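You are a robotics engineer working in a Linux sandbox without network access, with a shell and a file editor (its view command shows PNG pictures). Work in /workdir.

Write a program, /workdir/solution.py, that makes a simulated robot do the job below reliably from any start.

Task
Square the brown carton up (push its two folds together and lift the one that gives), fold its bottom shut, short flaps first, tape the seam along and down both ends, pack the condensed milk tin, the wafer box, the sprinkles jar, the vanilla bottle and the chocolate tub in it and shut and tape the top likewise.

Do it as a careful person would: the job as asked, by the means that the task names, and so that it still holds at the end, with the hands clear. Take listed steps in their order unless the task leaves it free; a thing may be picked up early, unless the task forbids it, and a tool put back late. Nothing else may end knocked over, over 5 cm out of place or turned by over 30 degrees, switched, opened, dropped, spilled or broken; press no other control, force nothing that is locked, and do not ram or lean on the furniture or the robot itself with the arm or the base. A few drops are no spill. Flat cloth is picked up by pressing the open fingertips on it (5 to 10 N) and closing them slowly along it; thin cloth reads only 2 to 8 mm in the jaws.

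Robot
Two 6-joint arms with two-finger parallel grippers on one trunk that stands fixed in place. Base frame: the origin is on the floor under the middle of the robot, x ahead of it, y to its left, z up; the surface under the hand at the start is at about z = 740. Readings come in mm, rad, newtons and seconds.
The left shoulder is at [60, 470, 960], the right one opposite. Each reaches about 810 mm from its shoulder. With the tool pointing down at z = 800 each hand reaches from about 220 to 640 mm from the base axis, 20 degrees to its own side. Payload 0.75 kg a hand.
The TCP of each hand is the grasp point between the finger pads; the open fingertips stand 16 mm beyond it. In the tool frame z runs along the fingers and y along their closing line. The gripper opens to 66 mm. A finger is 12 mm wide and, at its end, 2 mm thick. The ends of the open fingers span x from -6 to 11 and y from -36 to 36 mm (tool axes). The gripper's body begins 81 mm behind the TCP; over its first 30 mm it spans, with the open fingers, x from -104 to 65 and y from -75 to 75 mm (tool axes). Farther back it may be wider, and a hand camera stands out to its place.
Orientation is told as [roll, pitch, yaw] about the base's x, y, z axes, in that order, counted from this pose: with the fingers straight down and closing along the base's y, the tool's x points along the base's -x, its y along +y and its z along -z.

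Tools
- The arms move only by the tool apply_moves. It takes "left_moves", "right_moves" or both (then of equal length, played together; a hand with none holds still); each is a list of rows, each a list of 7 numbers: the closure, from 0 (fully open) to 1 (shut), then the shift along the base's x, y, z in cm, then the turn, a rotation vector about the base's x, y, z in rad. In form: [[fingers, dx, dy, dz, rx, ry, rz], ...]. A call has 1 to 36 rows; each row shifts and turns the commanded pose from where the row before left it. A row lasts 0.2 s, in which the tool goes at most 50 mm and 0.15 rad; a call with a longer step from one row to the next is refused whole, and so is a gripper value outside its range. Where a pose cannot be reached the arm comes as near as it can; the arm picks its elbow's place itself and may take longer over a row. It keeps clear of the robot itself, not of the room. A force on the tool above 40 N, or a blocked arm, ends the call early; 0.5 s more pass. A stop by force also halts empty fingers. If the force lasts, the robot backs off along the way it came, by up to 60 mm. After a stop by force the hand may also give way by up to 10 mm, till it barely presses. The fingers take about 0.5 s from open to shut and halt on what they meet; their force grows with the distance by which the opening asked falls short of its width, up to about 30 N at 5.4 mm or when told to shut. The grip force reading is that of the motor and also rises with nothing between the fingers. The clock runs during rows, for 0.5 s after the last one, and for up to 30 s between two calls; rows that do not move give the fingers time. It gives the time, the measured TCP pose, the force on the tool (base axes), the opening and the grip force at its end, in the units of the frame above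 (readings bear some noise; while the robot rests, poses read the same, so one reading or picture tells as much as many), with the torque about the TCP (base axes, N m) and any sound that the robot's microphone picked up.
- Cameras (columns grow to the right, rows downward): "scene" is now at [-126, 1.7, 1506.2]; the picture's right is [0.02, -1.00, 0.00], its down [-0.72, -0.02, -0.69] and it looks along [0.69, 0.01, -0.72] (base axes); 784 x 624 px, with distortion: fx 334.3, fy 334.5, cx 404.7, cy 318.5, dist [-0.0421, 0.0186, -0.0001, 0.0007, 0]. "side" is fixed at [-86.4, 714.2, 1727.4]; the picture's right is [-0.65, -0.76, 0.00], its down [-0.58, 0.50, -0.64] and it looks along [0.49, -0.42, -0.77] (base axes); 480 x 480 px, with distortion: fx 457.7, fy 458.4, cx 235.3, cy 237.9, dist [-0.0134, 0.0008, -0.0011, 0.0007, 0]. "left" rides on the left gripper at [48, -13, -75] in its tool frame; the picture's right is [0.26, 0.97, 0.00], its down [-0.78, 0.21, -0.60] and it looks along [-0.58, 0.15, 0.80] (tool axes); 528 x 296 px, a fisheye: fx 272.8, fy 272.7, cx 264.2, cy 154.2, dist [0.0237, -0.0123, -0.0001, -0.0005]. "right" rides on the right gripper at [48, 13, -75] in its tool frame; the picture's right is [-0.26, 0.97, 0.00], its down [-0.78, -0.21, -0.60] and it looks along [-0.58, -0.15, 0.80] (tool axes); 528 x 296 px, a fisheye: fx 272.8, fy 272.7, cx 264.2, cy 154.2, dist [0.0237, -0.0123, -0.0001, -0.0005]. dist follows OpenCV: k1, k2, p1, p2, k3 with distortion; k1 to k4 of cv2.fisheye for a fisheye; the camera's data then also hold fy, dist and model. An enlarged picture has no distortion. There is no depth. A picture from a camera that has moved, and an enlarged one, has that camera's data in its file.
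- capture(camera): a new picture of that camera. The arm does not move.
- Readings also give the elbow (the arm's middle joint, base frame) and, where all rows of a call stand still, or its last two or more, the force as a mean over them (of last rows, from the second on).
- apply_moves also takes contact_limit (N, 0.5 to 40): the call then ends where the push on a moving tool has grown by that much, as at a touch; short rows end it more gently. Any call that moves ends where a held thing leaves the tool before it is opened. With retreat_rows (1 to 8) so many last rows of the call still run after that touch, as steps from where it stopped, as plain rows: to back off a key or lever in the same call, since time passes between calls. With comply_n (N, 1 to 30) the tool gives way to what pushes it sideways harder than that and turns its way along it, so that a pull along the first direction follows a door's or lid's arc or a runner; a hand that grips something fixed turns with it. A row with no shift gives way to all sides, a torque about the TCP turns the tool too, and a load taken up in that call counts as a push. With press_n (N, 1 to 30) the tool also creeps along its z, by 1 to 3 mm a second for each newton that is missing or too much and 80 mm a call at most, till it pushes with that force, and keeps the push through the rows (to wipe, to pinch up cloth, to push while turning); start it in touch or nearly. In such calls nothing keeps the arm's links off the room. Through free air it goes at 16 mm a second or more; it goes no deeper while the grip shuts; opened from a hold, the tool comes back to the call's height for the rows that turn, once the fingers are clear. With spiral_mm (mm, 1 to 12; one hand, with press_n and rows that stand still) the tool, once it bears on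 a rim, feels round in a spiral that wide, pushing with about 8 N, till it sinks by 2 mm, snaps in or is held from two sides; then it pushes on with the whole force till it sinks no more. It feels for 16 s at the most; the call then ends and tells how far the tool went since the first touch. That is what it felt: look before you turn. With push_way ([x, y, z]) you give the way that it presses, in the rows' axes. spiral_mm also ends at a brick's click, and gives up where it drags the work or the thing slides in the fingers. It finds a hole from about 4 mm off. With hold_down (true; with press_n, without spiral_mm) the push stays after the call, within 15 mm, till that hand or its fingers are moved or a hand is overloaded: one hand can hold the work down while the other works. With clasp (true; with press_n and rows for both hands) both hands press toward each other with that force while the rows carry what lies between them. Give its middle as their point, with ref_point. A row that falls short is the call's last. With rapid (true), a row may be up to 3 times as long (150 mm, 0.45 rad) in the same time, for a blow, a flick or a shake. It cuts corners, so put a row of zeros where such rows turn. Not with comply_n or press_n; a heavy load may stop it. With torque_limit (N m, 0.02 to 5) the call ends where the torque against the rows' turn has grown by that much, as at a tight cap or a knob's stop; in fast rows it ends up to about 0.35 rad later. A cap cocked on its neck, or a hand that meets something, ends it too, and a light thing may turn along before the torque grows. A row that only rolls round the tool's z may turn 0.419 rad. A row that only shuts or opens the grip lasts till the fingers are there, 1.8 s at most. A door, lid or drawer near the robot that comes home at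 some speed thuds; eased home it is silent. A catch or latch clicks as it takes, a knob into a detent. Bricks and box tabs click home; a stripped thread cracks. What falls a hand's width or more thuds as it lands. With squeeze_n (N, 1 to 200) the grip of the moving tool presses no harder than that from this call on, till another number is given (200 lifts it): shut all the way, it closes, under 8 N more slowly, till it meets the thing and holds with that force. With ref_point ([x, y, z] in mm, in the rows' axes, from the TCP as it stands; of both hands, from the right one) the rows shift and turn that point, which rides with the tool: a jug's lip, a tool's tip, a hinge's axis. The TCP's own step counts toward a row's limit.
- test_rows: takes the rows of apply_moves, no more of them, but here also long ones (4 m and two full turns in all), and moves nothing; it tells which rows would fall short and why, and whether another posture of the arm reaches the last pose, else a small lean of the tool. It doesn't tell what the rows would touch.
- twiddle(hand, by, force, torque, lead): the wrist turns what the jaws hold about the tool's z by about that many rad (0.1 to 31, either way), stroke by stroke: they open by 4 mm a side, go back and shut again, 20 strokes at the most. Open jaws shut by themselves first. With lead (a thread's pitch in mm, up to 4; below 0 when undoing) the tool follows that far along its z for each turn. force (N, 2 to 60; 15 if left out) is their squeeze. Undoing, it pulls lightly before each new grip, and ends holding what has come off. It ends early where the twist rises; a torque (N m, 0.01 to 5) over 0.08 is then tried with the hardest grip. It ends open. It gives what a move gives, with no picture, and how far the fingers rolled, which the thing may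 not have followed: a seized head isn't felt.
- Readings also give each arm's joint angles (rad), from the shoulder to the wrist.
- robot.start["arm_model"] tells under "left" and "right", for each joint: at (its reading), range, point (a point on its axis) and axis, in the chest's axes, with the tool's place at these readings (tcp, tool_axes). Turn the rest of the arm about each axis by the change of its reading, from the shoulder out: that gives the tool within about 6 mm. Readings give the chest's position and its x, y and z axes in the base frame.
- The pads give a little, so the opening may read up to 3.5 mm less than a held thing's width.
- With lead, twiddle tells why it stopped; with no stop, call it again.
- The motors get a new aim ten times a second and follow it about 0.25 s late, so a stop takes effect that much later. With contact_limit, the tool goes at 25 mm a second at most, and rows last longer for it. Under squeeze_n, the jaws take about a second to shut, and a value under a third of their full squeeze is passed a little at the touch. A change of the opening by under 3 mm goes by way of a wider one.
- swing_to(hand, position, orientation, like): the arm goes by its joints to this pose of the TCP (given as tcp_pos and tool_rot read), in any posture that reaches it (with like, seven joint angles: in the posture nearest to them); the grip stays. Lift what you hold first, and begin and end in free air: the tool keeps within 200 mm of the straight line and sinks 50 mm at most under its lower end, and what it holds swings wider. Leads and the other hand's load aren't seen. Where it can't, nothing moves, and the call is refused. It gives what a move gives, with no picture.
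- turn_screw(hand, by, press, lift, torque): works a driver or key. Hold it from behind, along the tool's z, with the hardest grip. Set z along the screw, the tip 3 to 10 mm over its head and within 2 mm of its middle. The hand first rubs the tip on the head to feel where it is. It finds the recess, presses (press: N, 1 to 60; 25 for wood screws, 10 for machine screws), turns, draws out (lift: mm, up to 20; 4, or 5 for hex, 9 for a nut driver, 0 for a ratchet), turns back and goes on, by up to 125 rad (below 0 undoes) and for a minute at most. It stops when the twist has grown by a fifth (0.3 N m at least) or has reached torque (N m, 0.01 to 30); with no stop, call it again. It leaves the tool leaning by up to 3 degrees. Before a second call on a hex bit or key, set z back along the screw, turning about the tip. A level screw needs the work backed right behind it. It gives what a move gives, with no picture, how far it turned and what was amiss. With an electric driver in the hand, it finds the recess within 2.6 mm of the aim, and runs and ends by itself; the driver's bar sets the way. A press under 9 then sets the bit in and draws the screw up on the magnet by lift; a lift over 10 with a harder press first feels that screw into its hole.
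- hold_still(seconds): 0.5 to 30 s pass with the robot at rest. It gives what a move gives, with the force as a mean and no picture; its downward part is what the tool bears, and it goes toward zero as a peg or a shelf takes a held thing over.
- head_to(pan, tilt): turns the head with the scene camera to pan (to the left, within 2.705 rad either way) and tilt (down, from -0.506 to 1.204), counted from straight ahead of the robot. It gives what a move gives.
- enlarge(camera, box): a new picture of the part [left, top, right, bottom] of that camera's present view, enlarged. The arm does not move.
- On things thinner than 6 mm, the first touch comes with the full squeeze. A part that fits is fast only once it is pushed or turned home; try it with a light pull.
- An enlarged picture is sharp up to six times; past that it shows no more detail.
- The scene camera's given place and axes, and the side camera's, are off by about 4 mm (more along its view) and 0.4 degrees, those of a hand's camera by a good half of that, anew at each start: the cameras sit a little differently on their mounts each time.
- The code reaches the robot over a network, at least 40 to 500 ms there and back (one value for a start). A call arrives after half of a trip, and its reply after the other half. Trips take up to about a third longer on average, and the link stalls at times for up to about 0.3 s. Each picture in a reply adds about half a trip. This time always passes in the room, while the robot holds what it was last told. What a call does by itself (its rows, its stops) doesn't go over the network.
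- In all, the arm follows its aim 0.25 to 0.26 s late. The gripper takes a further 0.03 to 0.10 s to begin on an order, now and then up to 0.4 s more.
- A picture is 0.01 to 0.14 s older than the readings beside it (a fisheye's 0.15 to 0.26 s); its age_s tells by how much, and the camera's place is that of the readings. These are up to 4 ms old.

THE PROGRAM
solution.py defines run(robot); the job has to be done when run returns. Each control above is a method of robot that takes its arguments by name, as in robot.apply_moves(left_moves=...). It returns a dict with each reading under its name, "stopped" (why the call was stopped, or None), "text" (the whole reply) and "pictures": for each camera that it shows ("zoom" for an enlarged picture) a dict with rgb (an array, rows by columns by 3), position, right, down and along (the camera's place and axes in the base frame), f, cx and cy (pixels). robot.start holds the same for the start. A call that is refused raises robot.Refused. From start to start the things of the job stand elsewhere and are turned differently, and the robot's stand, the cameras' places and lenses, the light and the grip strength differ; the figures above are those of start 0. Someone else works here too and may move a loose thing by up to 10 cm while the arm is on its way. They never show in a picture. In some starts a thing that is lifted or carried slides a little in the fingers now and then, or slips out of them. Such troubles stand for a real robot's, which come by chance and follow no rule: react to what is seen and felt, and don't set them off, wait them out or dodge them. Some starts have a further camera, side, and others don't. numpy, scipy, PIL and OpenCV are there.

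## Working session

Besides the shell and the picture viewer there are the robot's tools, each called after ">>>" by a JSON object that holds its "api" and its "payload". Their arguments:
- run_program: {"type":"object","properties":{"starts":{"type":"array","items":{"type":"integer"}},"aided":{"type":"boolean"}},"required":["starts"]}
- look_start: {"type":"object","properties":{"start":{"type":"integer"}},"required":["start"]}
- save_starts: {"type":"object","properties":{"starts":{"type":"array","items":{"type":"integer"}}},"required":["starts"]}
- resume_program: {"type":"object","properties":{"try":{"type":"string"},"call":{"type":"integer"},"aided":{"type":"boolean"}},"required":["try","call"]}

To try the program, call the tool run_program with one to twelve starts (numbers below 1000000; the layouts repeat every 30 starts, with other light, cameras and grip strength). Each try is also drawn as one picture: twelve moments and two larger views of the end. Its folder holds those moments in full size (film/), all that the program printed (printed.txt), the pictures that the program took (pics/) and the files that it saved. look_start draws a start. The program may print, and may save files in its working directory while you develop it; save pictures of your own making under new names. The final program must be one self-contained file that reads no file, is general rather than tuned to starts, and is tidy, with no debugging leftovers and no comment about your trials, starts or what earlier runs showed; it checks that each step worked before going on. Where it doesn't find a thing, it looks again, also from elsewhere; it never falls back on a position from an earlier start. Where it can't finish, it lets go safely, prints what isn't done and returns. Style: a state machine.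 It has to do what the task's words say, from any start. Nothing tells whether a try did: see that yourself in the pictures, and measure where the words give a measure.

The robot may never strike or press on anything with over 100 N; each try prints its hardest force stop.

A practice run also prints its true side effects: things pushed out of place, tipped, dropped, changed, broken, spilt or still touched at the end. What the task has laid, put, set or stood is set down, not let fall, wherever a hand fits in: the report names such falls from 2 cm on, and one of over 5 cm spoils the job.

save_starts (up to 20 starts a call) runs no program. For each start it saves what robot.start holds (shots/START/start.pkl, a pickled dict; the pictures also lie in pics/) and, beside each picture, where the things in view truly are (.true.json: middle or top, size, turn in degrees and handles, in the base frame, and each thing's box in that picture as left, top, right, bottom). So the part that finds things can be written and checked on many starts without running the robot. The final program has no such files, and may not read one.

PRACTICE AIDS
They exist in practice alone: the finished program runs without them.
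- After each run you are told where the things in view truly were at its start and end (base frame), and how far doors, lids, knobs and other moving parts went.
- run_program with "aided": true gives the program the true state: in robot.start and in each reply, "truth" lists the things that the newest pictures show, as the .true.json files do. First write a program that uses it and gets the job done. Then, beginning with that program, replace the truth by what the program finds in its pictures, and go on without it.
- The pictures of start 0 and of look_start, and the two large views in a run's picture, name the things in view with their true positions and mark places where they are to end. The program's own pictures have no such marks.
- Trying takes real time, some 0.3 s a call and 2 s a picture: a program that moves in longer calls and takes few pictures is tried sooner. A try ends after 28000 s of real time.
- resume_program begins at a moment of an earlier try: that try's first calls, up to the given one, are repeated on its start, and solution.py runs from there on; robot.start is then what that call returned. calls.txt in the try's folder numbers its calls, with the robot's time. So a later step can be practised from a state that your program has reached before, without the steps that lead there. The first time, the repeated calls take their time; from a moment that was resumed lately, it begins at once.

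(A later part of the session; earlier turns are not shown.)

```bash
cd /workdir; sed -n 421,810p src/p5.py
```

```text
            self.arms.move(right=stroke[2])
        self.bear_gun(0)
        self.arms.move(right=(None, None, 0.2), rest=2)
        self.arms.move(right=stroke[0])

    def lay_gun_down(self):
        self.gun = self.gun_place
        stroke, q = self.gun_stroke()
        self.arms.travel('right', q, self.around(self.gun))
        self.release_gun(stroke)

    def put_gun_back(self):
        self.lay_gun_down()
        self.gun = self.eyes.gun_at_hand(self.gun)
        self.look(flaps=SPRUNG, reach=24)
        return self.check_tape

    def right_gun(self):
        """Take the tape gun from above and lay it in its place again."""
        arms = self.arms
        keys = [(self.gun, 70), (self.gun, 4), (self.gun, 8), (self.gun_place, 8), (self.gun_place, 4), (self.gun_place, 70)]
        stroke = easiest('right', [[(gun.at(Gun.HANDLE - 15 * X) + height * Z, gun.axes @ leaning(X, 5, roll)) for gun, height in keys]
                                   for roll in (0, 180)])
        self.begin('right', stroke, 0.2)
        arms.move(right=stroke[1], speed=50)
        arms.move(right=(None, None, 1), rest=3)
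        arms.move(right=stroke[2:5], speed=40, spin=15)
        arms.move(right=(None, None, 0.2), rest=2)
        arms.move(right=stroke[5])
        self.rest('right')
        self.gun = self.eyes.gun(self.gun_place)
        return self.check_tape

    def is_taped(self):
        """Look at the seam and the near end with the head, and at the far end with the right hand."""
        box, depths = self.carton.folded(dict.fromkeys(range(4), 90)), np.linspace(12, 44 if self.passes < 2 else 32, 5)
        if not self.eyes.tape_from_head(box, depths):
            return False
        self.begin('right', easiest('right', [[(box.at(175, 0, 25), leaning(turn(Z, swivel) @ -box.a, 10))] for swivel in (0, -20)]), 0)
        return self.eyes.tape_from_hand(box, depths)

    def check_tape(self):
        """Go on if the seam is taped, or else tape it."""
        off = self.gun.at(Gun.HANDLE) - self.gun_place.at(Gun.HANDLE)
        if norm(off) > 20 or off[0] < -7 or abs(wrap(self.gun.yaw - self.gun_place.yaw)) > 6:
            return self.right_gun
        if self.passes and self.is_taped():
            self.carton, self.taped = self.carton.folded(dict.fromkeys(range(4), 90)), True
            return self.finish if self.upright else self.flip
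        self.carton = self.carton.folded({BACK: 40, FRONT: 35})
        held_down = self.carton.moved(self.carton.pose + self.upright * np.array([3, 1, 2.5]))
        return self.centre if self.astray() or taping_strain(held_down) > SHOULDER_TORQUE else self.hold_long_flaps

    # ---- packing

    def flip(self):
        """Clasp the carton between both hands and turn its open top up."""
        target = self.station(True)
        phases = flipping_strokes(self.carton, target)
        self.begin_both(joined(phases), 0)
        for name, speed, spin in (('down', 150, 35), ('clasp', 30, 35), ('lift', 60, 23), ('roll', 60, 35), ('lower', 50, 23),
                                  ('loose', 40, 35), ('off', 150, 35)):
            self.arms.move(**phases[name], speed=speed, spin=spin)
        self.carton, self.upright, self.shut, self.taped, self.passes = target, True, False, False, 0
        self.look(target, dict.fromkeys(range(4), (-25, 25)), SQUARE, 24)
        return self.spread

    def spread(self):
        """Bend the top flaps outward, two opposite ones at a time, so that a hand fits into the carton."""
        for flaps in PAIRS:
            if max(self.carton.flaps[flaps]) > -42:
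                strokes = spreading_strokes(self.carton, flaps)
                self.begin_both(strokes, 1)
                self.arms.move(**strokes, speed=70)
                self.look(flaps=dict.fromkeys(flaps, (-110, 10)), reach=24)
                return self.spread
        return self.pack

    def takings(self, side, good, manner, spare=0):
        """The grips with which a hand can see and take a good, those with the most room first."""
        solids, sure, found = self.around(good.name), self.around(good.name, self.eyes.room), []
        top, boards = good.centre + (good.centre[2] - good.floor) * Z + 20 * heading(np.arange(0, 360, 90)), self.carton.solids()
        for grip in grips(good, *manner):
            stroke = taking_stroke(good, grip)
            in_reach = all(postures(side, p + (4 + spare) * unit(p - SHOULDER[side]), R) for p, R in stroke[:2])
            if in_reach and hand_room(side, stroke[1], sure + [good.solid()], grip.opening) > min(self.leeway / 3, 1):
                if not any(board.hides(stroke[0][0] + stroke[0][1] @ LENS[side][:3], top).any() for board in boards):
                    found.append((min(ease(side, stroke, solids, grip.opening)[0], 20), grip))
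        return [grip for room, grip in sorted(found, key=lambda choice: -choice[0]) if room > self.leeway + spare]

    def handy(self, good, spare=4):
        """Tells whether a hand can take a good, and so that it can set it down standing."""
        return any(self.takings(side, good, manner, spare) for manner in manners(good, 60 if good.stands else 50) for side in SIDES)

    def into_carton(self, good, grip):
        """The room left at best, and the place, when the right hand sets a gripped good on an inner flap of the carton's bottom."""
        box, kind, choices = self.carton, good.kind, []
        solids = box.solids()[:8] + [other.solid() for other in self.packed.values()]
        turns = range(0, 360, 15) if kind.radius else kind.slot[2] + np.array([0, 180])
        for shift in grid((0, -2, 2), (0, -3, 3)) if self.leeway > 0 else grid(range(-8, 9, 4), range(-12, 13, 4)):
            a, b = kind.slot[:2] + shift
            for angle in turns if abs(a) > LONG / 2 - FLAP + 8 else ():
                place = Good.standing(good.name, *box.at(a, b, 0)[:2], box.yaw + angle, FLOOR)
                room = min(hand_room('right', grip_pose(place, grip), solids, kind.width + 8), gap(place, solids), 10)
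                choices.append((room - 0.3 * norm(shift), place))
        for room, place in sorted(choices, key=lambda choice: -choice[0]):
            if ease('right', setting_stroke(place, grip, 150))[0] > 10:
                return room, place
        return -np.inf, None

    def packing(self, good, spare=0):
        """A grip with which the right hand can both take a good and set it into the carton, and the place there."""
        best = (self.leeway + spare) / 4, None
        for manner in manners(good, (15 if self.leeway > 0 else 40) - spare) if good.stands else ():
            for grip in {grip.axes[2, 0] > 1e-6: grip for grip in self.takings('right', good, manner, spare)[::-1]}.values():
                room, place = self.into_carton(good, grip)
                if room > 4.5:
                    return grip, place
                if room > best[0]:
                    best = room, (grip, place)
        return best[1]

    def shift_good(self, good, places, suits):
        """Move a good to one of some places on the table that suits; tells whether a hand can do so."""
        solids, suited, standing = self.around(good.name), {}, all(place.stands for place in places)
        turns = good.yaw + np.array(sorted(range(-160, 181, 20), key=abs)) if standing else [0]
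        if standing and not good.kind.radius:
            places, turns = [place.turned(angle) for place in places for angle in (0, 30, -30, 60, -60)], (0, 180)
        places = [place for place in places if gap(place, solids[len(FURNITURE):]) > 6]
        for manner, side in itertools.product(manners(good, 68 if standing else 140, (0, 10, -10, 18, -18)), SIDES):
            reach = UPPER + FORE + HAND * sin(abs(manner[0] - 90 * (not standing))) - 8
            near = [place for place in places if norm((place.centre - SHOULDER[side]) * LEVEL) < reach]
            for place, grip, angle in itertools.product(near, self.takings(side, good, manner)[:4] if near else [], turns):
                stroke = suited.get(place, True) and setting_stroke(place.turned(angle), grip)
                if stroke and ease(side, stroke, solids, grip.opening)[0] > max(self.leeway + 2, 2):
                    suited[place] = suits(place)
                    if suited[place]:
                        if self.take(side, good, grip):
                            self.set_down(side, place.turned(angle), grip, 20, grip.opening)
                            self.goods[good.name] = place
                        return True
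        return False

    def bring_near(self, good):
        """Stand a good where the right hand can pack it, or else bring it a step nearer to that; tells whether a hand can do so."""
        later, places = self.opened(), self.free_places(good)
        if self.shift_good(good, places, lambda place: later.packing(place, 5)):
            return True
        if good.stands:
            return not later.handy(good, 0) and self.shift_good(good, places, later.handy)
        lying = [Good(good.name, place.centre * LEVEL + (good.centre[2] - good.floor + TABLE) * Z, good.axes) for place in self.free_places(good, more=18)]
        lying = [place.turned(bearing(SHOULDER[side] - place.centre) - good.yaw) for place in lying for side in SIDES]
        return self.shift_good(good, places, later.handy) or not later.handy(good, 0) and self.shift_good(good, lying, later.handy)

    def take(self, side, good, grip):
        """Pick a good up, unless it turns out to stand elsewhere or slides in the fingers."""
        arms, width = self.arms, good.kind.width
        self.begin(side, taking_stroke(good, grip), 1 - grip.opening / 66)
        seen = self.eyes.at_hand(side, good)
        if not seen:
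            self.missing = good.name
            raise Trouble(f'the {good.name} is not where it was')
        print('   take', side, good.name, grip.tilt, (seen.centre - good.centre)[:2], end='')  #D
        if norm(seen.centre - good.centre) > 8 or not (good.kind.radius and good.stands) and abs(wrap(seen.yaw - good.yaw, 180)) > 8:
            self.goods[good.name] = seen
            return False
        stroke = taking_stroke(Good(good.name, seen.centre, good.axes), grip)
        arms.move(**{side: stroke[:2]}, speed=70)
        arms.move(**{side: (None, None, 1)}, rest=2)
        if abs(arms.opening(side) - width + 1.5) > 5:
            self.release(side, stroke[0], grip.opening)
            raise Trouble(f'the hand missed the {good.name}')
        arms[side].held, self.carried = [held_balls(good, grip)], (good, grip)
        arms.move(**{side: stroke[2]}, speed=60)
        if arms.opening(side) < 8:
            raise Trouble(f'the {good.name} has slipped from the hand')
        if good.stands and self.regrips < 2 and not self.eyes.in_hand(side, gripped(good, grip, arms.pose(side))):
            self.regrips += 1
            arms.move(**{side: blend(stroke[1], stroke[2], 0.5)}, speed=30)
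            self.release(side, stroke[0], grip.opening)
            return False
        self.regrips = 0
        return True

    def release(self, side, pose, opening):
        """Let go of a good and draw the hand back to a pose."""
        self.arms[side].held, self.carried = [], None
        self.arms.move(**{side: (None, None, 1 - opening / 66)}, rest=2)
        self.arms.move(**{side: pose}, speed=100)

    def carry(self, side, name, stroke):
        """Take a held good to the start of a stroke: straight up, across as low as there is room, and down."""
        arms, start, best = self.arms, self.arms.goal(side), (-30, None)
        solids = TRUNK + self.around(name) + [arms.body(OTHER[side])]
        for across in carrying_strokes(start, stroke[0]):
            path = trace(side, [start, *across, *stroke], arms[side].q)
            if path is not None and margin(path).min() > 0.04 and np.abs(path[:, 4]).min() > 0.22:
                path = trace(side, [start, *across, stroke[0]], arms[side].q)
                level = forward(side, path)[0][:, 2] > across[0][0][2] - 1
                room = body(side, path, arms.opening(side), arms[side].held).clearance(solids)
                room = (room - 10 * (level & np.roll(level, 1) & np.roll(level, -1)))[1:-1].min()
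                if room > best[0]:
                    best = room, across
                if room > 2:
                    break
        if best[0] <= 2:
            with contextlib.suppress(Blocked if best[1] else ()):
                return self.begin(side, stroke, but=[name])
        arms.move(**{side: best[1][0]}, speed=90)
        arms.move(**{side: best[1][1:] + stroke[:1]})

    def set_down(self, side, place, grip, height, opening):
        """Lower a held good from a height onto a place and let go. One that has slid down to its lid hangs lower."""
        arms, kind = self.arms, place.kind
        self.carry(side, place.name, setting_stroke(place, grip, height))
        if arms.opening(side) < kind.width - 8:
            grip = grip._replace(point=grip.point + kind.depth * Z)
        stroke = setting_stroke(place, grip)
        arms.move(**{side: stroke[1]}, speed=110)
        arms.move(**{side: stroke[2]}, speed=30)
        if arms.opening(side) < 8:
            raise Trouble(f'the {place.name} has slipped from the hand')
        if height > 100 and arms.pose(side)[0][2] > stroke[2][0][2] + 20:
            raise Trouble(f'the {place.name} does not go down into its place')
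        self.release(side, stroke[0], opening)

    def pack(self):
        """Set the next good into the carton, or bring one into the right hand's reach."""
        self.rest()
        self.look()
        if not self.goods:
            return self.raise_flaps
        self.goods = self.eyes.goods(self.goods, self.carton.solids())
        for self.leeway in LEEWAYS:
            for good in self.goods.values():
                plan = self.packing(good)
                if plan:
                    if self.take('right', good, plan[0]):
                        self.stow(*plan)
                    return self.pack
            if any(map(self.bring_near, list(self.goods.values()))):
                return self.pack
        for name in [name for name, good in self.goods.items() if good.floor > TABLE + BOARD]:
            self.packed[name] = self.goods.pop(name)
        return self.raise_flaps

    def fetch(self):
        """With the flaps raised, bring out a good that they kept the hands from."""
        self.rest()
        self.goods = self.eyes.goods(self.goods, self.carton.solids())
        for self.leeway, good in itertools.product(LEEWAYS, self.goods.values()):
            if self.bring_near(good):
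                return self.spread if self.opened().handy(self.goods[good.name]) else self.fetch
        self.missing = next(iter(self.goods))
        raise Trouble(f'no hand can get at the {self.missing}')

    def stow(self, grip, place):
        """Set the good in the right hand into the carton, and see that it stands there."""
        self.set_down('right', place, grip, 150, place.kind.width + 8)
        seen = self.eyes.in_carton(place)
        self.packed[place.name] = seen or place
        del self.goods[place.name]
        self.arms.shift(right=60 * Z)
        if not seen:
            self.missing = place.name
            raise Trouble(f'the {place.name} is not to be seen in the carton')

    def raise_flaps(self):
        """Bring the spread flaps upright again, two opposite ones at a time."""
        for flaps in PAIRS:
            if min(self.carton.flaps[flaps]) < -20:
                strokes = raising_strokes(self.carton, flaps)
                self.begin_both(strokes, 1)
                self.arms.move(**strokes, speed=80)
                self.look(flaps=dict.fromkeys(flaps, (-70, 50)))
                return self.raise_flaps
        return self.fetch if self.goods and self.upright else self.centre if self.astray() else self.fold_short_flaps

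    def finish(self):
        self.rest()

    # ---- after a mishap

    def back_off(self, side):
        """Draw a hand back from what it may be touching."""
        p, R = self.arms.goal(side)
        for way in (50 * Z - 25 * R[:, 2], 40 * Z, -30 * R[:, 2]):
            if p[2] < TABLE + 300 and trace(side, [(p, R), (p + way, R)], self.arms[side].q) is not None:
                return self.arms.shift(**{side: way}, speed=60)

    def let_go(self):
        """Put back what the hands still hold, and take both out of the way."""
        arms = self.arms
        for side in SIDES:
            arms[side].press(0)
        arms.settle()
        for side in SIDES:
            if arms.opening(side) < 8 and (arms[side].held or arms.opening(side) > 1):
                if arms[side].held and self.carried:
                    self.missing, self.carried = self.carried[0].name, None
                arms[side].held = []
                arms.move(**{side: (None, None, 0.6)}, rest=2)
            self.back_off(side)
            if arms[side].held and self.carried:
                self.set_down(side, *self.carried, 20, self.carried[1].opening)
            elif arms[side].held:
                self.bear_gun(Gun.WEIGHT)
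                self.lay_gun_down()
        self.rest()
        arms.settle()

    def recover(self):
        """Let go, find the carton and the tape gun again, and go on with the step that the carton's shape calls for."""
        self.let_go()
        if not self.carton:
            return self.survey
        self.gun = self.eyes.gun(self.gun)
        if self.carton.c[2] < 0.5:
            box = self.look(corners=range(2, 71, 6), reach=WIDE)
            return self.search if self.missing else self.stand if box.corner > 25 else self.make_room
        if self.shut:
            self.look(flaps=SPRUNG, reach=WIDE)
            return self.check_tape
        self.look(reach=WIDE)
        spans = {k: (40 - 15 * (k >= BACK), 100) if angle > 40 else (-90, 15) if angle < -40 else (-20 - 70 * self.upright, 100)
                 for k, angle in enumerate(self.carton.flaps)}
        box = self.look(flaps=spans, corners=SQUARE if self.carton.corner > 85 else range(24, 97, 3), reach=32)
        if self.missing:
            return self.search
        if box.corner < 78 or not self.upright and max(box.flaps[:2]) < 25:
            return self.stand
        if self.upright and self.goods:
            return self.spread
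        self.shut = min(box.flaps) > 25
        return self.check_tape if self.shut else self.raise_flaps

    def search(self):
        """Look everywhere for the good that has gone missing."""
        name = self.missing
        others = [good.solid() for good in {**self.goods, **self.packed}.values() if good.name != name] + self.gun.solids()
        rating, good = self.eyes.anywhere(name, [], self.carton, others)
        if rating < 0.3:
            rating, good = self.eyes.anywhere(name, self.tour(), self.carton, others)
        if rating < 0.15:
            raise Trouble(f'the {name} is not to be seen')
        stays_packed = self.packed.pop(name, None) and good.floor > TABLE + BOARD
        (self.packed if stays_packed else self.goods)[name], self.missing = good, None
        return self.spread if self.upright else self.make_room

    def astray(self):
        """Tells whether the carton stands too far from its station for the hands to work on it."""
        off = self.carton.pose - self.station(self.upright).pose
        return norm(off[:2]) > 20 or abs(off[2]) > 4.5

    def centre(self):
        """Bring the carton back to its station."""
        target = self.carton.moved(self.station(self.upright).pose)
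        strokes = centring_strokes(self.carton, target)
        self.begin_both(strokes, 0)
        self.arms.move(**strokes, speed=45)
        self.look(target, corners=SQUARE, reach=32)
        return self.centre if self.astray() else self.hold_long_flaps if self.shut else self.fold_short_flaps

    def undone(self):
        """The parts of the job that are still to do."""
        parts = ['square the carton up', 'fold its bottom shut', 'tape its bottom', 'pack the ' + ', the '.join(self.goods or GOODS),
                 'fold its top shut', 'tape its top']
        if self.upright:
            return parts[4 - bool(self.goods) + self.shut + self.taped:]
        return parts[bool(self.carton and self.carton.corner > 78) + self.shut + self.taped:]


def run(robot):
    job = Job(robot)
    state, troubles = job.survey, []
    for _ in range(MOST_STEPS):
        try:
            state = state()
        except (Trouble, robot.Refused) as trouble:
            print(f'{state.__name__}: {trouble}')
            troubles.append(str(trouble))
            state = job.recover if len(troubles) < MOST_TROUBLES and troubles.count(str(trouble)) < MOST_REPEATS else None
        if not state:
            break
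    if job.undone():
        with contextlib.suppress(Trouble, robot.Refused):
            job.let_go()
        print('Not done: ' + '; '.join(job.undone()) + '.')
    else:
        print('The carton is packed, shut and taped.')
```

```bash
cd /workdir; cat dev/wrap.py dev/mk dev/pr dev/x3.py dev/x1.py; ls -la runs/077_start97 runs/078_start0 runs/076_start88
```

```text
# ======== dev wrapper
import json,pickle,time,base64,traceback,io,os
from PIL import Image
np.set_printoptions(precision=1,suppress=True,linewidth=200)
TB=[];TR={};NS=[0];RESUME=None;STOP=();SNAP=();START=None;VERB=();CUR=['']
def truth(r):
    T={t['name'].replace('brown carton ',''):t for t in r.get('truth') or []};TR.update(T);return T
def true_carton(T,e):
    up=e.far_flaps>45;W=['left','right','front','back'] if up else ['left','right','back','front'];end=['top','bottom'] if up else ['bottom','top']
    names=[w+' wall' if w!='front' else 'brown carton' for w in W]+[f'{w} {x} flap' for x in end for w in W]
    fl=[T[n]['now'] if n in T else a for n,a in zip(names[4:8],e.flaps)]
    th=T['left wall']['now'] if 'left wall' in T else 180-T['back wall']['now'] if 'back wall' in T else T['right wall']['now'] if 'right wall' in T else None
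    th=e.corner if th is None else 180-th if up else th
    mk=lambda x:Carton(e.centre+x[:3],rotation(x[3:]/100)@e.axes,th,fl,e.far_flaps)
    f=least_squares(lambda x:np.concatenate([s.centre-T[n]['centre'] for s,n in zip(mk(x).solids(),names) if n in T]+[x*.01]),np.zeros(6),loss='soft_l1')
    c=mk(f.x);c.tilt=np.degrees(norm(f.x[3:5]/100));return c
def true_good(T,n):
    t=T[n];g=Good(n,t['centre'],turn(Z,t.get('yaw',0)));g.tilt=t['tilt'];return g
def true_gun(T):
    g=T['green tape gun'];return Gun(*(np.array(g['centre'])-turn(Z,g['yaw'])@[-141.5,50.5,0])[:2],g['yaw'])
def cs(c): return f"C{I(c.centre)} y{c.yaw:.0f} th{c.corner:.0f} f{I(c.flaps)}"+(f" t{c.tilt:.0f}" if getattr(c,'tilt',0)>2 else '')
def snap(J,tag,at=None,size=200):
    at=np.array([450,0,780.]) if not J.carton else J.carton.centre if at is None else np.array(at,float)
    Image.fromarray(J.eyes.zoom(corners(at-[size,size,50],at+[size,size,120])).rgb).save(f'a{NS[0]:02d}_{tag}.jpg',quality=90);NS[0]+=1
class _P(pickle.Pickler):
    def persistent_id(s,o):
        if o is s.robot: return 'robot'
        if isinstance(o,type) and globals().get(o.__name__) is o and o.__module__==Job.__module__: return o.__name__
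class _U(pickle.Unpickler):
    def persistent_load(s,n): return s.robot if n=='robot' else globals()[n]
def dump(o,robot,f):
    with open(f,'wb') as h: p=_P(h,2);p.robot=robot;p.dump(o)
def undump(b,robot):
    u=_U(io.BytesIO(b));u.robot=robot;return u.load()
GA=[np.zeros(3),0.];FIX=False;NL=[0]
Room.__getstate__=lambda s:dict(height=s.height.astype(np.float16),elbow_room=s.elbow_room.astype(np.float16))
def _rs(s,d):
    s.height,s.elbow_room=d['height'].astype(float),d['elbow_room'].astype(float);s.field=s.CELL*(ndimage.distance_transform_edt(s.CELL*np.arange(70)>=s.height[...,None]).astype(np.float32)-.5)
Room.__setstate__=_rs
def mine(p): return turn(Z,GA[1])@p+GA[0]
def I(v): return '['+' '.join(str(int(round(x))) for x in v)+']'
_sv=Eyes.survey
def _survey(E,shots):
    r=_sv(E,shots)
    if all(n in TR for n in GOODS):
        P=[(true_good(TR,n).centre,g.centre) for n,g in r[2].items()]+[(true_gun(TR).at(Gun.ROLL),r[1].at(Gun.ROLL))]*3*('green tape gun' in TR)
        x=least_squares(lambda x:np.concatenate([(turn(Z,x[2])@a-b)[:2]+x[:2] for a,b in P]+[[x[2]]]),np.zeros(3),loss='cauchy').x;GA[:]=x*LEVEL,x[2]
        print('   survey miss',I([norm(mine(a)-b) for a,b in P[:6]]))
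    return r
Eyes.survey=_survey
_fc=fit_carton
def fit_carton(S,e,reach,corners,play):
    r,c=_fc(S,e,reach,corners,play);T=truth(CUR[1].arms.last);t=None
    if 'brown carton' in T or 'back wall' in T:
        t0=true_carton(T,c);t=Carton(c.centre,c.axes,t0.corner,t0.flaps,e.far_flaps).moved([*mine(t0.centre)[:2],t0.yaw+GA[1]])
        if e.c[2]<.5: t.centre[2]=Carton.lying(0,0,0,t.corner).centre[2]
        d=np.r_[c.pose-t.pose,c.corner-t.corner];df=(c.flaps-t.flaps)*(np.array(play)>0);df[:2]*=t.flaps[2]<30;bad=norm(d[:2])>5 or abs(d[2])>3 or abs(d[3])>4 or abs(df).max()>9 or r<.15
        if bad or CUR[0] in VERB: print(f'   look{NL[0]}',f'{r:.2f}',I(d),I(df),'!'*int(bad))
    dump(([(s.view,s.screens) for s in S],e,reach,list(corners),play,t,t and t0,CUR[0]),None if 0 else CUR[1].arms.robot,f'look{NL[0]:02d}.pkl');NL[0]+=1
    return (1,t) if t and bad and FIX else (r,c)
def log(*a): print(*a,file=open('log.txt','a'))
_hs=Eyes.hand_sight
def _hs2(E,side,*a):
    s=_hs(E,side,*a)
    if CUR[0] not in('survey','search'):
        J=CUR[1];dump((s.view,s.screens,side,E.arms.pose(side),E.arms.opening(side),dict(TR),CUR[0],J.carton,J.gun,J.goods,J.packed,J.carried,GA,sys._getframe(2).f_code.co_name),E.robot,f'hand{NH[0]:02d}.pkl');NH[0]+=1
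    return s
Eyes.hand_sight=_hs2;NH=[0];import sys
_ah=Eyes.at_hand
def _at(E,side,g,*a):
    s=_ah(E,side,g,*a);T=truth(E.arms.last)
    if g.name in TR and (not s or norm(s.centre-mine(TR[g.name]['centre']))>3): print('   at_hand',NH[0]-1,s and I(s.centre-mine(TR[g.name]['centre'])),I(g.centre-mine(TR[g.name]['centre'])))
    return s
Eyes.at_hand=_at
def things(J,T):
    o=[];A=J.arms
    for n in GOODS:
        g={**J.goods,**J.packed}.get(n)
        if n in T and g:
            c=mine(T[n]['centre']);side=[s for s in SIDES if A[s].held]
            if J.carried and J.carried[0].name==n and side:
                p,R=A.pose(side[0]);o.append(f"{n.split()[-1]}@{I((c-p)@R+J.carried[1].point@J.carried[1].axes)}t{T[n]['tilt']:.0f}")
            elif norm(c-g.centre)>4 or T[n]['tilt']>4: o.append(f"{n.split()[-1]}{I(c-g.centre)}t{T[n]['tilt']:.0f}")
    g=T.get('green tape gun')
    if g and J.gun:
        if A['right'].held and not J.carried:
            p,R=A.pose('right');o.append('gun@'+I(Gun.hold(52)@((mine(g['centre'])-p)@R)+Gun.HANDLE-[-141.5,50.5,0]))
        elif norm(mine(g['centre'])-J.gun.at([-141.5,50.5,0]))>6: o.append('gun'+I(mine(g['centre'])-J.gun.at([-141.5,50.5,0]))+f"t{g['tilt']:.0f}")
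    return o
_play=Arms.play
def _lp(A,frames,*a,**k):
    try: _play(A,frames,*a,**k)
    finally:
        T=truth(A.last);J=CUR[1]
        if J.carton:
            s=cs(true_carton(T,J.carton)) if T and CUR[0] not in('make_room',) else ''
            log(f"{A.last['clock']:.0f}",CUR[0],*[f"{x[0]}:e{I(A.pose(x)[0]-A.goal(x)[0])} o{A.opening(x):.0f}" for x in frames[0]],s,*things(J,T),*[l[l.index('heard')+6:][:40] for l in A.last['text'].split('\n') if 'heard' in l and 'rip' not in l])
Arms.play=_lp
def run(robot):
    if RESUME:
        import zlib
        J,name,se,GA[:]=undump(zlib.decompress(base64.b64decode(RESUME)),robot);SEAT.update(se);J.arms.last=robot.start;state=getattr(J,START or name)
    else: J=Job(robot);state=J.survey
    CUR[1:]=[J];truth(robot.start);n=0;seen={};bad=0
    try:
        while state:
            name=CUR[0]=state.__name__;last=J.arms.last;t=last['clock'];seen[name]=seen.get(name,0)+1
            J.arms.last=None;dump((J,name,SEAT,GA),robot,f'm{n:02d}_{name}_{t:.1f}.pkl');J.arms.last=last
            if (name in STOP and n) or seen[name]>(24 if name=='pack' else 10 if name in('make_room','slide','spread','raise_flaps','check_tape') else 5): break
            t0=time.process_time()
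            try: state=state()
            except Trouble as e:
                bad+=1
                TB.append(str(e))
                if bad>7 or TB.count(str(e))>2: raise
                print('   TROUBLE',name,str(e)[:100],*things(J,truth(J.arms.last)));snap(J,'trouble');state=J.recover
            T=truth(J.arms.last)
            print(n,name,f"t{J.arms.last['clock']:.0f}",cs(true_carton(T,J.carton)) if T and name not in('make_room','take_gun','pack') else '',*things(J,T));n+=1
            if name in SNAP: snap(J,name)
    except Exception:
        print('FAIL',CUR[0],traceback.format_exc()[-330:]);snap(J,'fail')
    print(' '*2500)

_an=Eyes.anywhere;NG=[0]
def _an2(E,name,shots,carton,others):
    v=E.strips();sc=carton.solids()+others
    dump(([(s.view,s.screens) for s in [E.head_sight(x,sc) for x in v]+[E.hand_sight(*x,sc) for x in shots]],name,carton,others,dict(TR),GA),E.robot,f'any{NG[0]:02d}.pkl');NG[0]+=1
    return _an(E,name,shots,carton,others)
Eyes.anywhere=_an2
_hg=Eyes.held_gun
def _hg2(E,side):
    h=_hg(E,side);g=[x for x in things(CUR[1],truth(E.arms.last)) if 'gun@' in x];print('',*g,end='')
    if g and not h and side=='right' and int(g[0][:-1].split()[-1])>-9: print(' FALSE ALARM');return CUR[1].hold
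    return h
Eyes.held_gun=_hg2
Eyes.__getstate__=lambda s:{**s.__dict__,'first_views':[]}
#!/usr/bin/env python3
# mk "python settings" [run markindex]
import sys,glob,base64,zlib,os
s=''.join(open(f).read() for f in sorted(glob.glob('/workdir/src/p*.py')))+open('/workdir/dev/wrap.py').read()
for a in sys.argv[1].split('@'): s+='\n'+(open('/workdir/dev/'+a).read() if a.endswith('.py') else a)+'\n'
if len(sys.argv)>2:
    a=sys.argv[2].split('_');r=glob.glob(f'/workdir/runs/{int(a[0]):03d}_'+(f'start{a[1]}' if a[1:] else '*'))[0];f=glob.glob(f'{r}/m{int(sys.argv[3]):02d}_*.pkl')[0];t=float(f[:-4].split('_')[-1])
    s+=f'\nRESUME={base64.b64encode(zlib.compress(open(f,"rb").read()))!r}\n'
    L=[l.split() for l in open(r+'/calls.txt')]
    print(os.path.basename(r),os.path.basename(f),min(L,key=lambda l:abs(float(l[1])-t))[:3])
open('/workdir/solution.py','w').write(s)
#!/bin/bash
# pr run pattern starts...
r=$(printf %03d $1); p=$2; shift 2
for d in ${@:-$(ls -d /workdir/runs/${r}_* | sed 's/.*start//' | sort -n)}; do echo "== $d"; grep -v '^ *$' /workdir/runs/${r}_start$d/printed.txt | grep -E "$p" | sed 's/  */ /g' | cut -c1-200; done
def probe(J):
    A=J.arms;box=J.carton
    for L,b in ((-2,-27),(4,-27),(8,-20),(8,-27),(8,-33)):
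        o=[]
        for h in (-6,-12,-16,-20,-24,-28):
            A.move(right=placed(box.at(0,b,h),leaning(box.b,L)),speed=30);c=true_carton(truth(A.last),box)
            o.append(f"{h}:e{(A.pose('right')[0]-A.goal('right')[0])[2]:.0f} F{A.last['right_contact_force'][2]:.0f} {I(c.flaps[[0,1,3]])}")
        print(L,b,*o[1:],I((mine(c.centre)-box.centre)@box.axes));snap(J,f'p{L}_{-b}',box.at(0,0,20),110)
        A.move(right=placed(box.at(0,b,-6),leaning(box.b,L)),speed=30)
Job.fold_long_flaps=probe
_fl=Job.fold_long_flaps;_mv=Arms.move
def mv(A,left=None,right=None,**k):
    if CUR[0]=='fold_long_flaps' and k.get('speed')==40:
        J=CUR[1];box=J.carton;c0=true_carton(truth(A.last),box);var=int(abs(A.robot.start['left_tcp_pos'][1]))%2
        print('VAR',var,I((mine(c0.centre)-box.centre)@box.axes))
        for i,w in enumerate(left):
            if var: w=(w[0]+np.interp(i,[1,3],[0,9])*unit(box.flap(BACK,15*i,1)-box.flap(BACK,15*i,0)),*w[1:])
            _mv(A,left=w,**k);T=truth(A.last);c=true_carton(T,box)
            print('X',15*i,I((c.centre-c0.centre)@box.axes),I(c.flaps),*[I((A.pose(s)[0]-A.goal(s)[0])@box.axes)+I(np.array(A.last[s+'_contact_force'])@box.axes) for s in SIDES],[round(T[n]['now']) for n in('back top flap','front top flap') if n in T],round(c.tilt,1))
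            if i in(0,5): snap(J,f'f{i}',box.at(0,0,20),110)
    else: _mv(A,left,right,**k)
Arms.move=mv
runs/076_start88:
total 29444
drwxr-xr-x   2 agent agent    4096 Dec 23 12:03 .
drwxr-xr-x 181 agent agent    4096 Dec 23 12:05 ..
-rw-r--r--   1 agent agent  106599 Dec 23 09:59 a00_trouble.jpg
-rw-r--r--   1 agent agent    3580 Jan  1  1970 calls.txt
-rw-r--r--   1 agent agent 1363405 Jan  1  1970 film.png
-rw-r--r--   1 agent agent  607394 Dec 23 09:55 hand00.pkl
-rw-r--r--   1 agent agent  588492 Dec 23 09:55 hand01.pkl
-rw-r--r--   1 agent agent    6025 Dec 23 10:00 log.txt
-rw-r--r--   1 agent agent 2123434 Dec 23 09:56 look02.pkl
-rw-r--r--   1 agent agent 2141868 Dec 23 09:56 look03.pkl
-rw-r--r--   1 agent agent 2098473 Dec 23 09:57 look07.pkl
-rw-r--r--   1 agent agent 1995035 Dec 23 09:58 look08.pkl
-rw-r--r--   1 agent agent 2055051 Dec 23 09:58 look09.pkl
-rw-r--r--   1 agent agent 2026039 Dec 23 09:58 look10.pkl
-rw-r--r--   1 agent agent 2014197 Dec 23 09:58 look11.pkl
-rw-r--r--   1 agent agent 2080991 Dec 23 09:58 look12.pkl
-rw-r--r--   1 agent agent 2148187 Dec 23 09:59 look15.pkl
-rw-r--r--   1 agent agent 2148911 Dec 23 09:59 look16.pkl
-rw-r--r--   1 agent agent 2145275 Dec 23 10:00 look17.pkl
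-rw-r--r--   1 agent agent 2153630 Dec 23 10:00 look18.pkl
-rw-r--r--   1 agent agent 2151735 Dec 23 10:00 look19.pkl
-rw-r--r--   1 agent agent    2545 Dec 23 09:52 m00_survey_0.0.pkl
-rw-r--r--   1 agent agent    4190 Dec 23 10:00 printed.txt
-rw-r--r--   1 agent agent  133099 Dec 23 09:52 solution.py

runs/077_start97:
total 27032
drwxr-xr-x   2 agent agent    4096 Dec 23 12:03 .
drwxr-xr-x 181 agent agent    4096 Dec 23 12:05 ..
-rw-r--r--   1 agent agent   85877 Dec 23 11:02 a00_trouble.jpg
-rw-r--r--   1 agent agent   84974 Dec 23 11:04 a01_trouble.jpg
-rw-r--r--   1 agent agent   84596 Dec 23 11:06 a02_fail.jpg
-rw-r--r--   1 agent agent    4256 Jan  1  1970 calls.txt
-rw-r--r--   1 agent agent 1399050 Jan  1  1970 film.png
-rw-r--r--   1 agent agent  703866 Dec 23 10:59 hand00.pkl
-rw-r--r--   1 agent agent  654747 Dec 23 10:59 hand01.pkl
-rw-r--r--   1 agent agent    6953 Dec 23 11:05 log.txt
-rw-r--r--   1 agent agent 2114817 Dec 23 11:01 look07.pkl
-rw-r--r--   1 agent agent 1988808 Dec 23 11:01 look08.pkl
-rw-r--r--   1 agent agent 2059256 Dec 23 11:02 look09.pkl
-rw-r--r--   1 agent agent 2023551 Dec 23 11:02 look10.pkl
-rw-r--r--   1 agent agent 2001042 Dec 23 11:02 look11.pkl
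-rw-r--r--   1 agent agent 2081823 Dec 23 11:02 look12.pkl
-rw-r--r--   1 agent agent 2015299 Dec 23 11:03 look16.pkl
-rw-r--r--   1 agent agent 1993739 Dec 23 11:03 look17.pkl
-rw-r--r--   1 agent agent 2086036 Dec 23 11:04 look18.pkl
-rw-r--r--   1 agent agent 2016982 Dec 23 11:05 look22.pkl
-rw-r--r--   1 agent agent 1995163 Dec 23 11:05 look23.pkl
-rw-r--r--   1 agent agent 2081639 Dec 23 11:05 look24.pkl
-rw-r--r--   1 agent agent    2578 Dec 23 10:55 m00_survey_0.0.pkl
-rw-r--r--   1 agent agent    4451 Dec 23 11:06 printed.txt
-rw-r--r--   1 agent agent  133717 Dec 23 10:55 solution.py

runs/078_start0:
total 5584
drwxr-xr-x   4 agent agent    4096 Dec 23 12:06 .
drwxr-xr-x 181 agent agent    4096 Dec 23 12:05 ..
-rw-r--r--   1 agent agent     225 Jan  1  1970 calls.txt
drwxr-xr-x   2 agent agent    4096 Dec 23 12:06 film
-rw-r--r--   1 agent agent  949110 Jan  1  1970 film.png
drwxr-xr-x   2 agent agent    4096 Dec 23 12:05 pics
-rw-r--r--   1 agent agent    2501 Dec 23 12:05 printed.txt
-rw-r--r--   1 agent agent 4604844 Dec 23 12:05 prof.pkl
-rw-r--r--   1 agent agent  134216 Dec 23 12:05 solution.py
```

```bash
cd /workdir; cat runs/078_start0/calls.txt; grep -v '^ *$' runs/078_start0/printed.txt | head; diff runs/078_start0/solution.py runs/077_start97/solution.py | cut -c1-200 | head -40; cmp solution.py runs/078_start0/solution.py; ls -la solution.py dev/last; ls runs/078_start0/pics | head
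```

```text
1 0.8 s swing_to
2 1.7 s swing_to
3 4.2 s apply_moves
4 7.7 s apply_moves
5 8.9 s head_to
6 9.0 s capture
7 16.0 s apply_moves
8 17.2 s hold_still
9 17.3 s enlarge
10 23.1 s apply_moves
11 24.2 s hold_still
12 24.4 s enlarge
2533,2542c2533
< def run(robot):
<     J=Job(robot);CUR[1:]=[J];A=J.arms;A.settle();J.rest();J.eyes.aim();eye=J.eyes.scene.place;out=[]
<     p=np.array([330.,-60,1120]);y=unit(p-eye)
<     for s in (1,-1):
<         z=unit(Y-y*(Y@y));R=np.column_stack([np.cross(s*y,z),s*y,z]);P=p+80*z
<         try: J.begin('right',[(P,R)],0)
<         except Trouble as e: print(e);continue
<         A.last=robot.hold_still(seconds=.5);v=J.eyes.zoom(corners(p-90,p+90));out.append((v,A.pose('right')))
<     dump(out,robot,'prof.pkl');print(' '*2500)
< 
---
> SNAP=()
-rwxr-xr-x 1 agent agent    335 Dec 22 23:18 dev/last
-rw-r--r-- 1 agent agent 134216 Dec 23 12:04 solution.py
000_left.json
000_left.png
000_right.json
000_right.png
000_scene.json
000_scene.png
000_side.json
000_side.png
007_scene.json
007_scene.png
## 12:10 run 077 10/12 (aided, no hook). Added: WOOD white balance, elbow limit CRANK+.36 (stretched arm => false 40 N stops), seek() lookalikes, cants 18, swing adopt on stop. Open: 95 tape unreachable by new limit (make it soft), 97/80/95 back flap
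```

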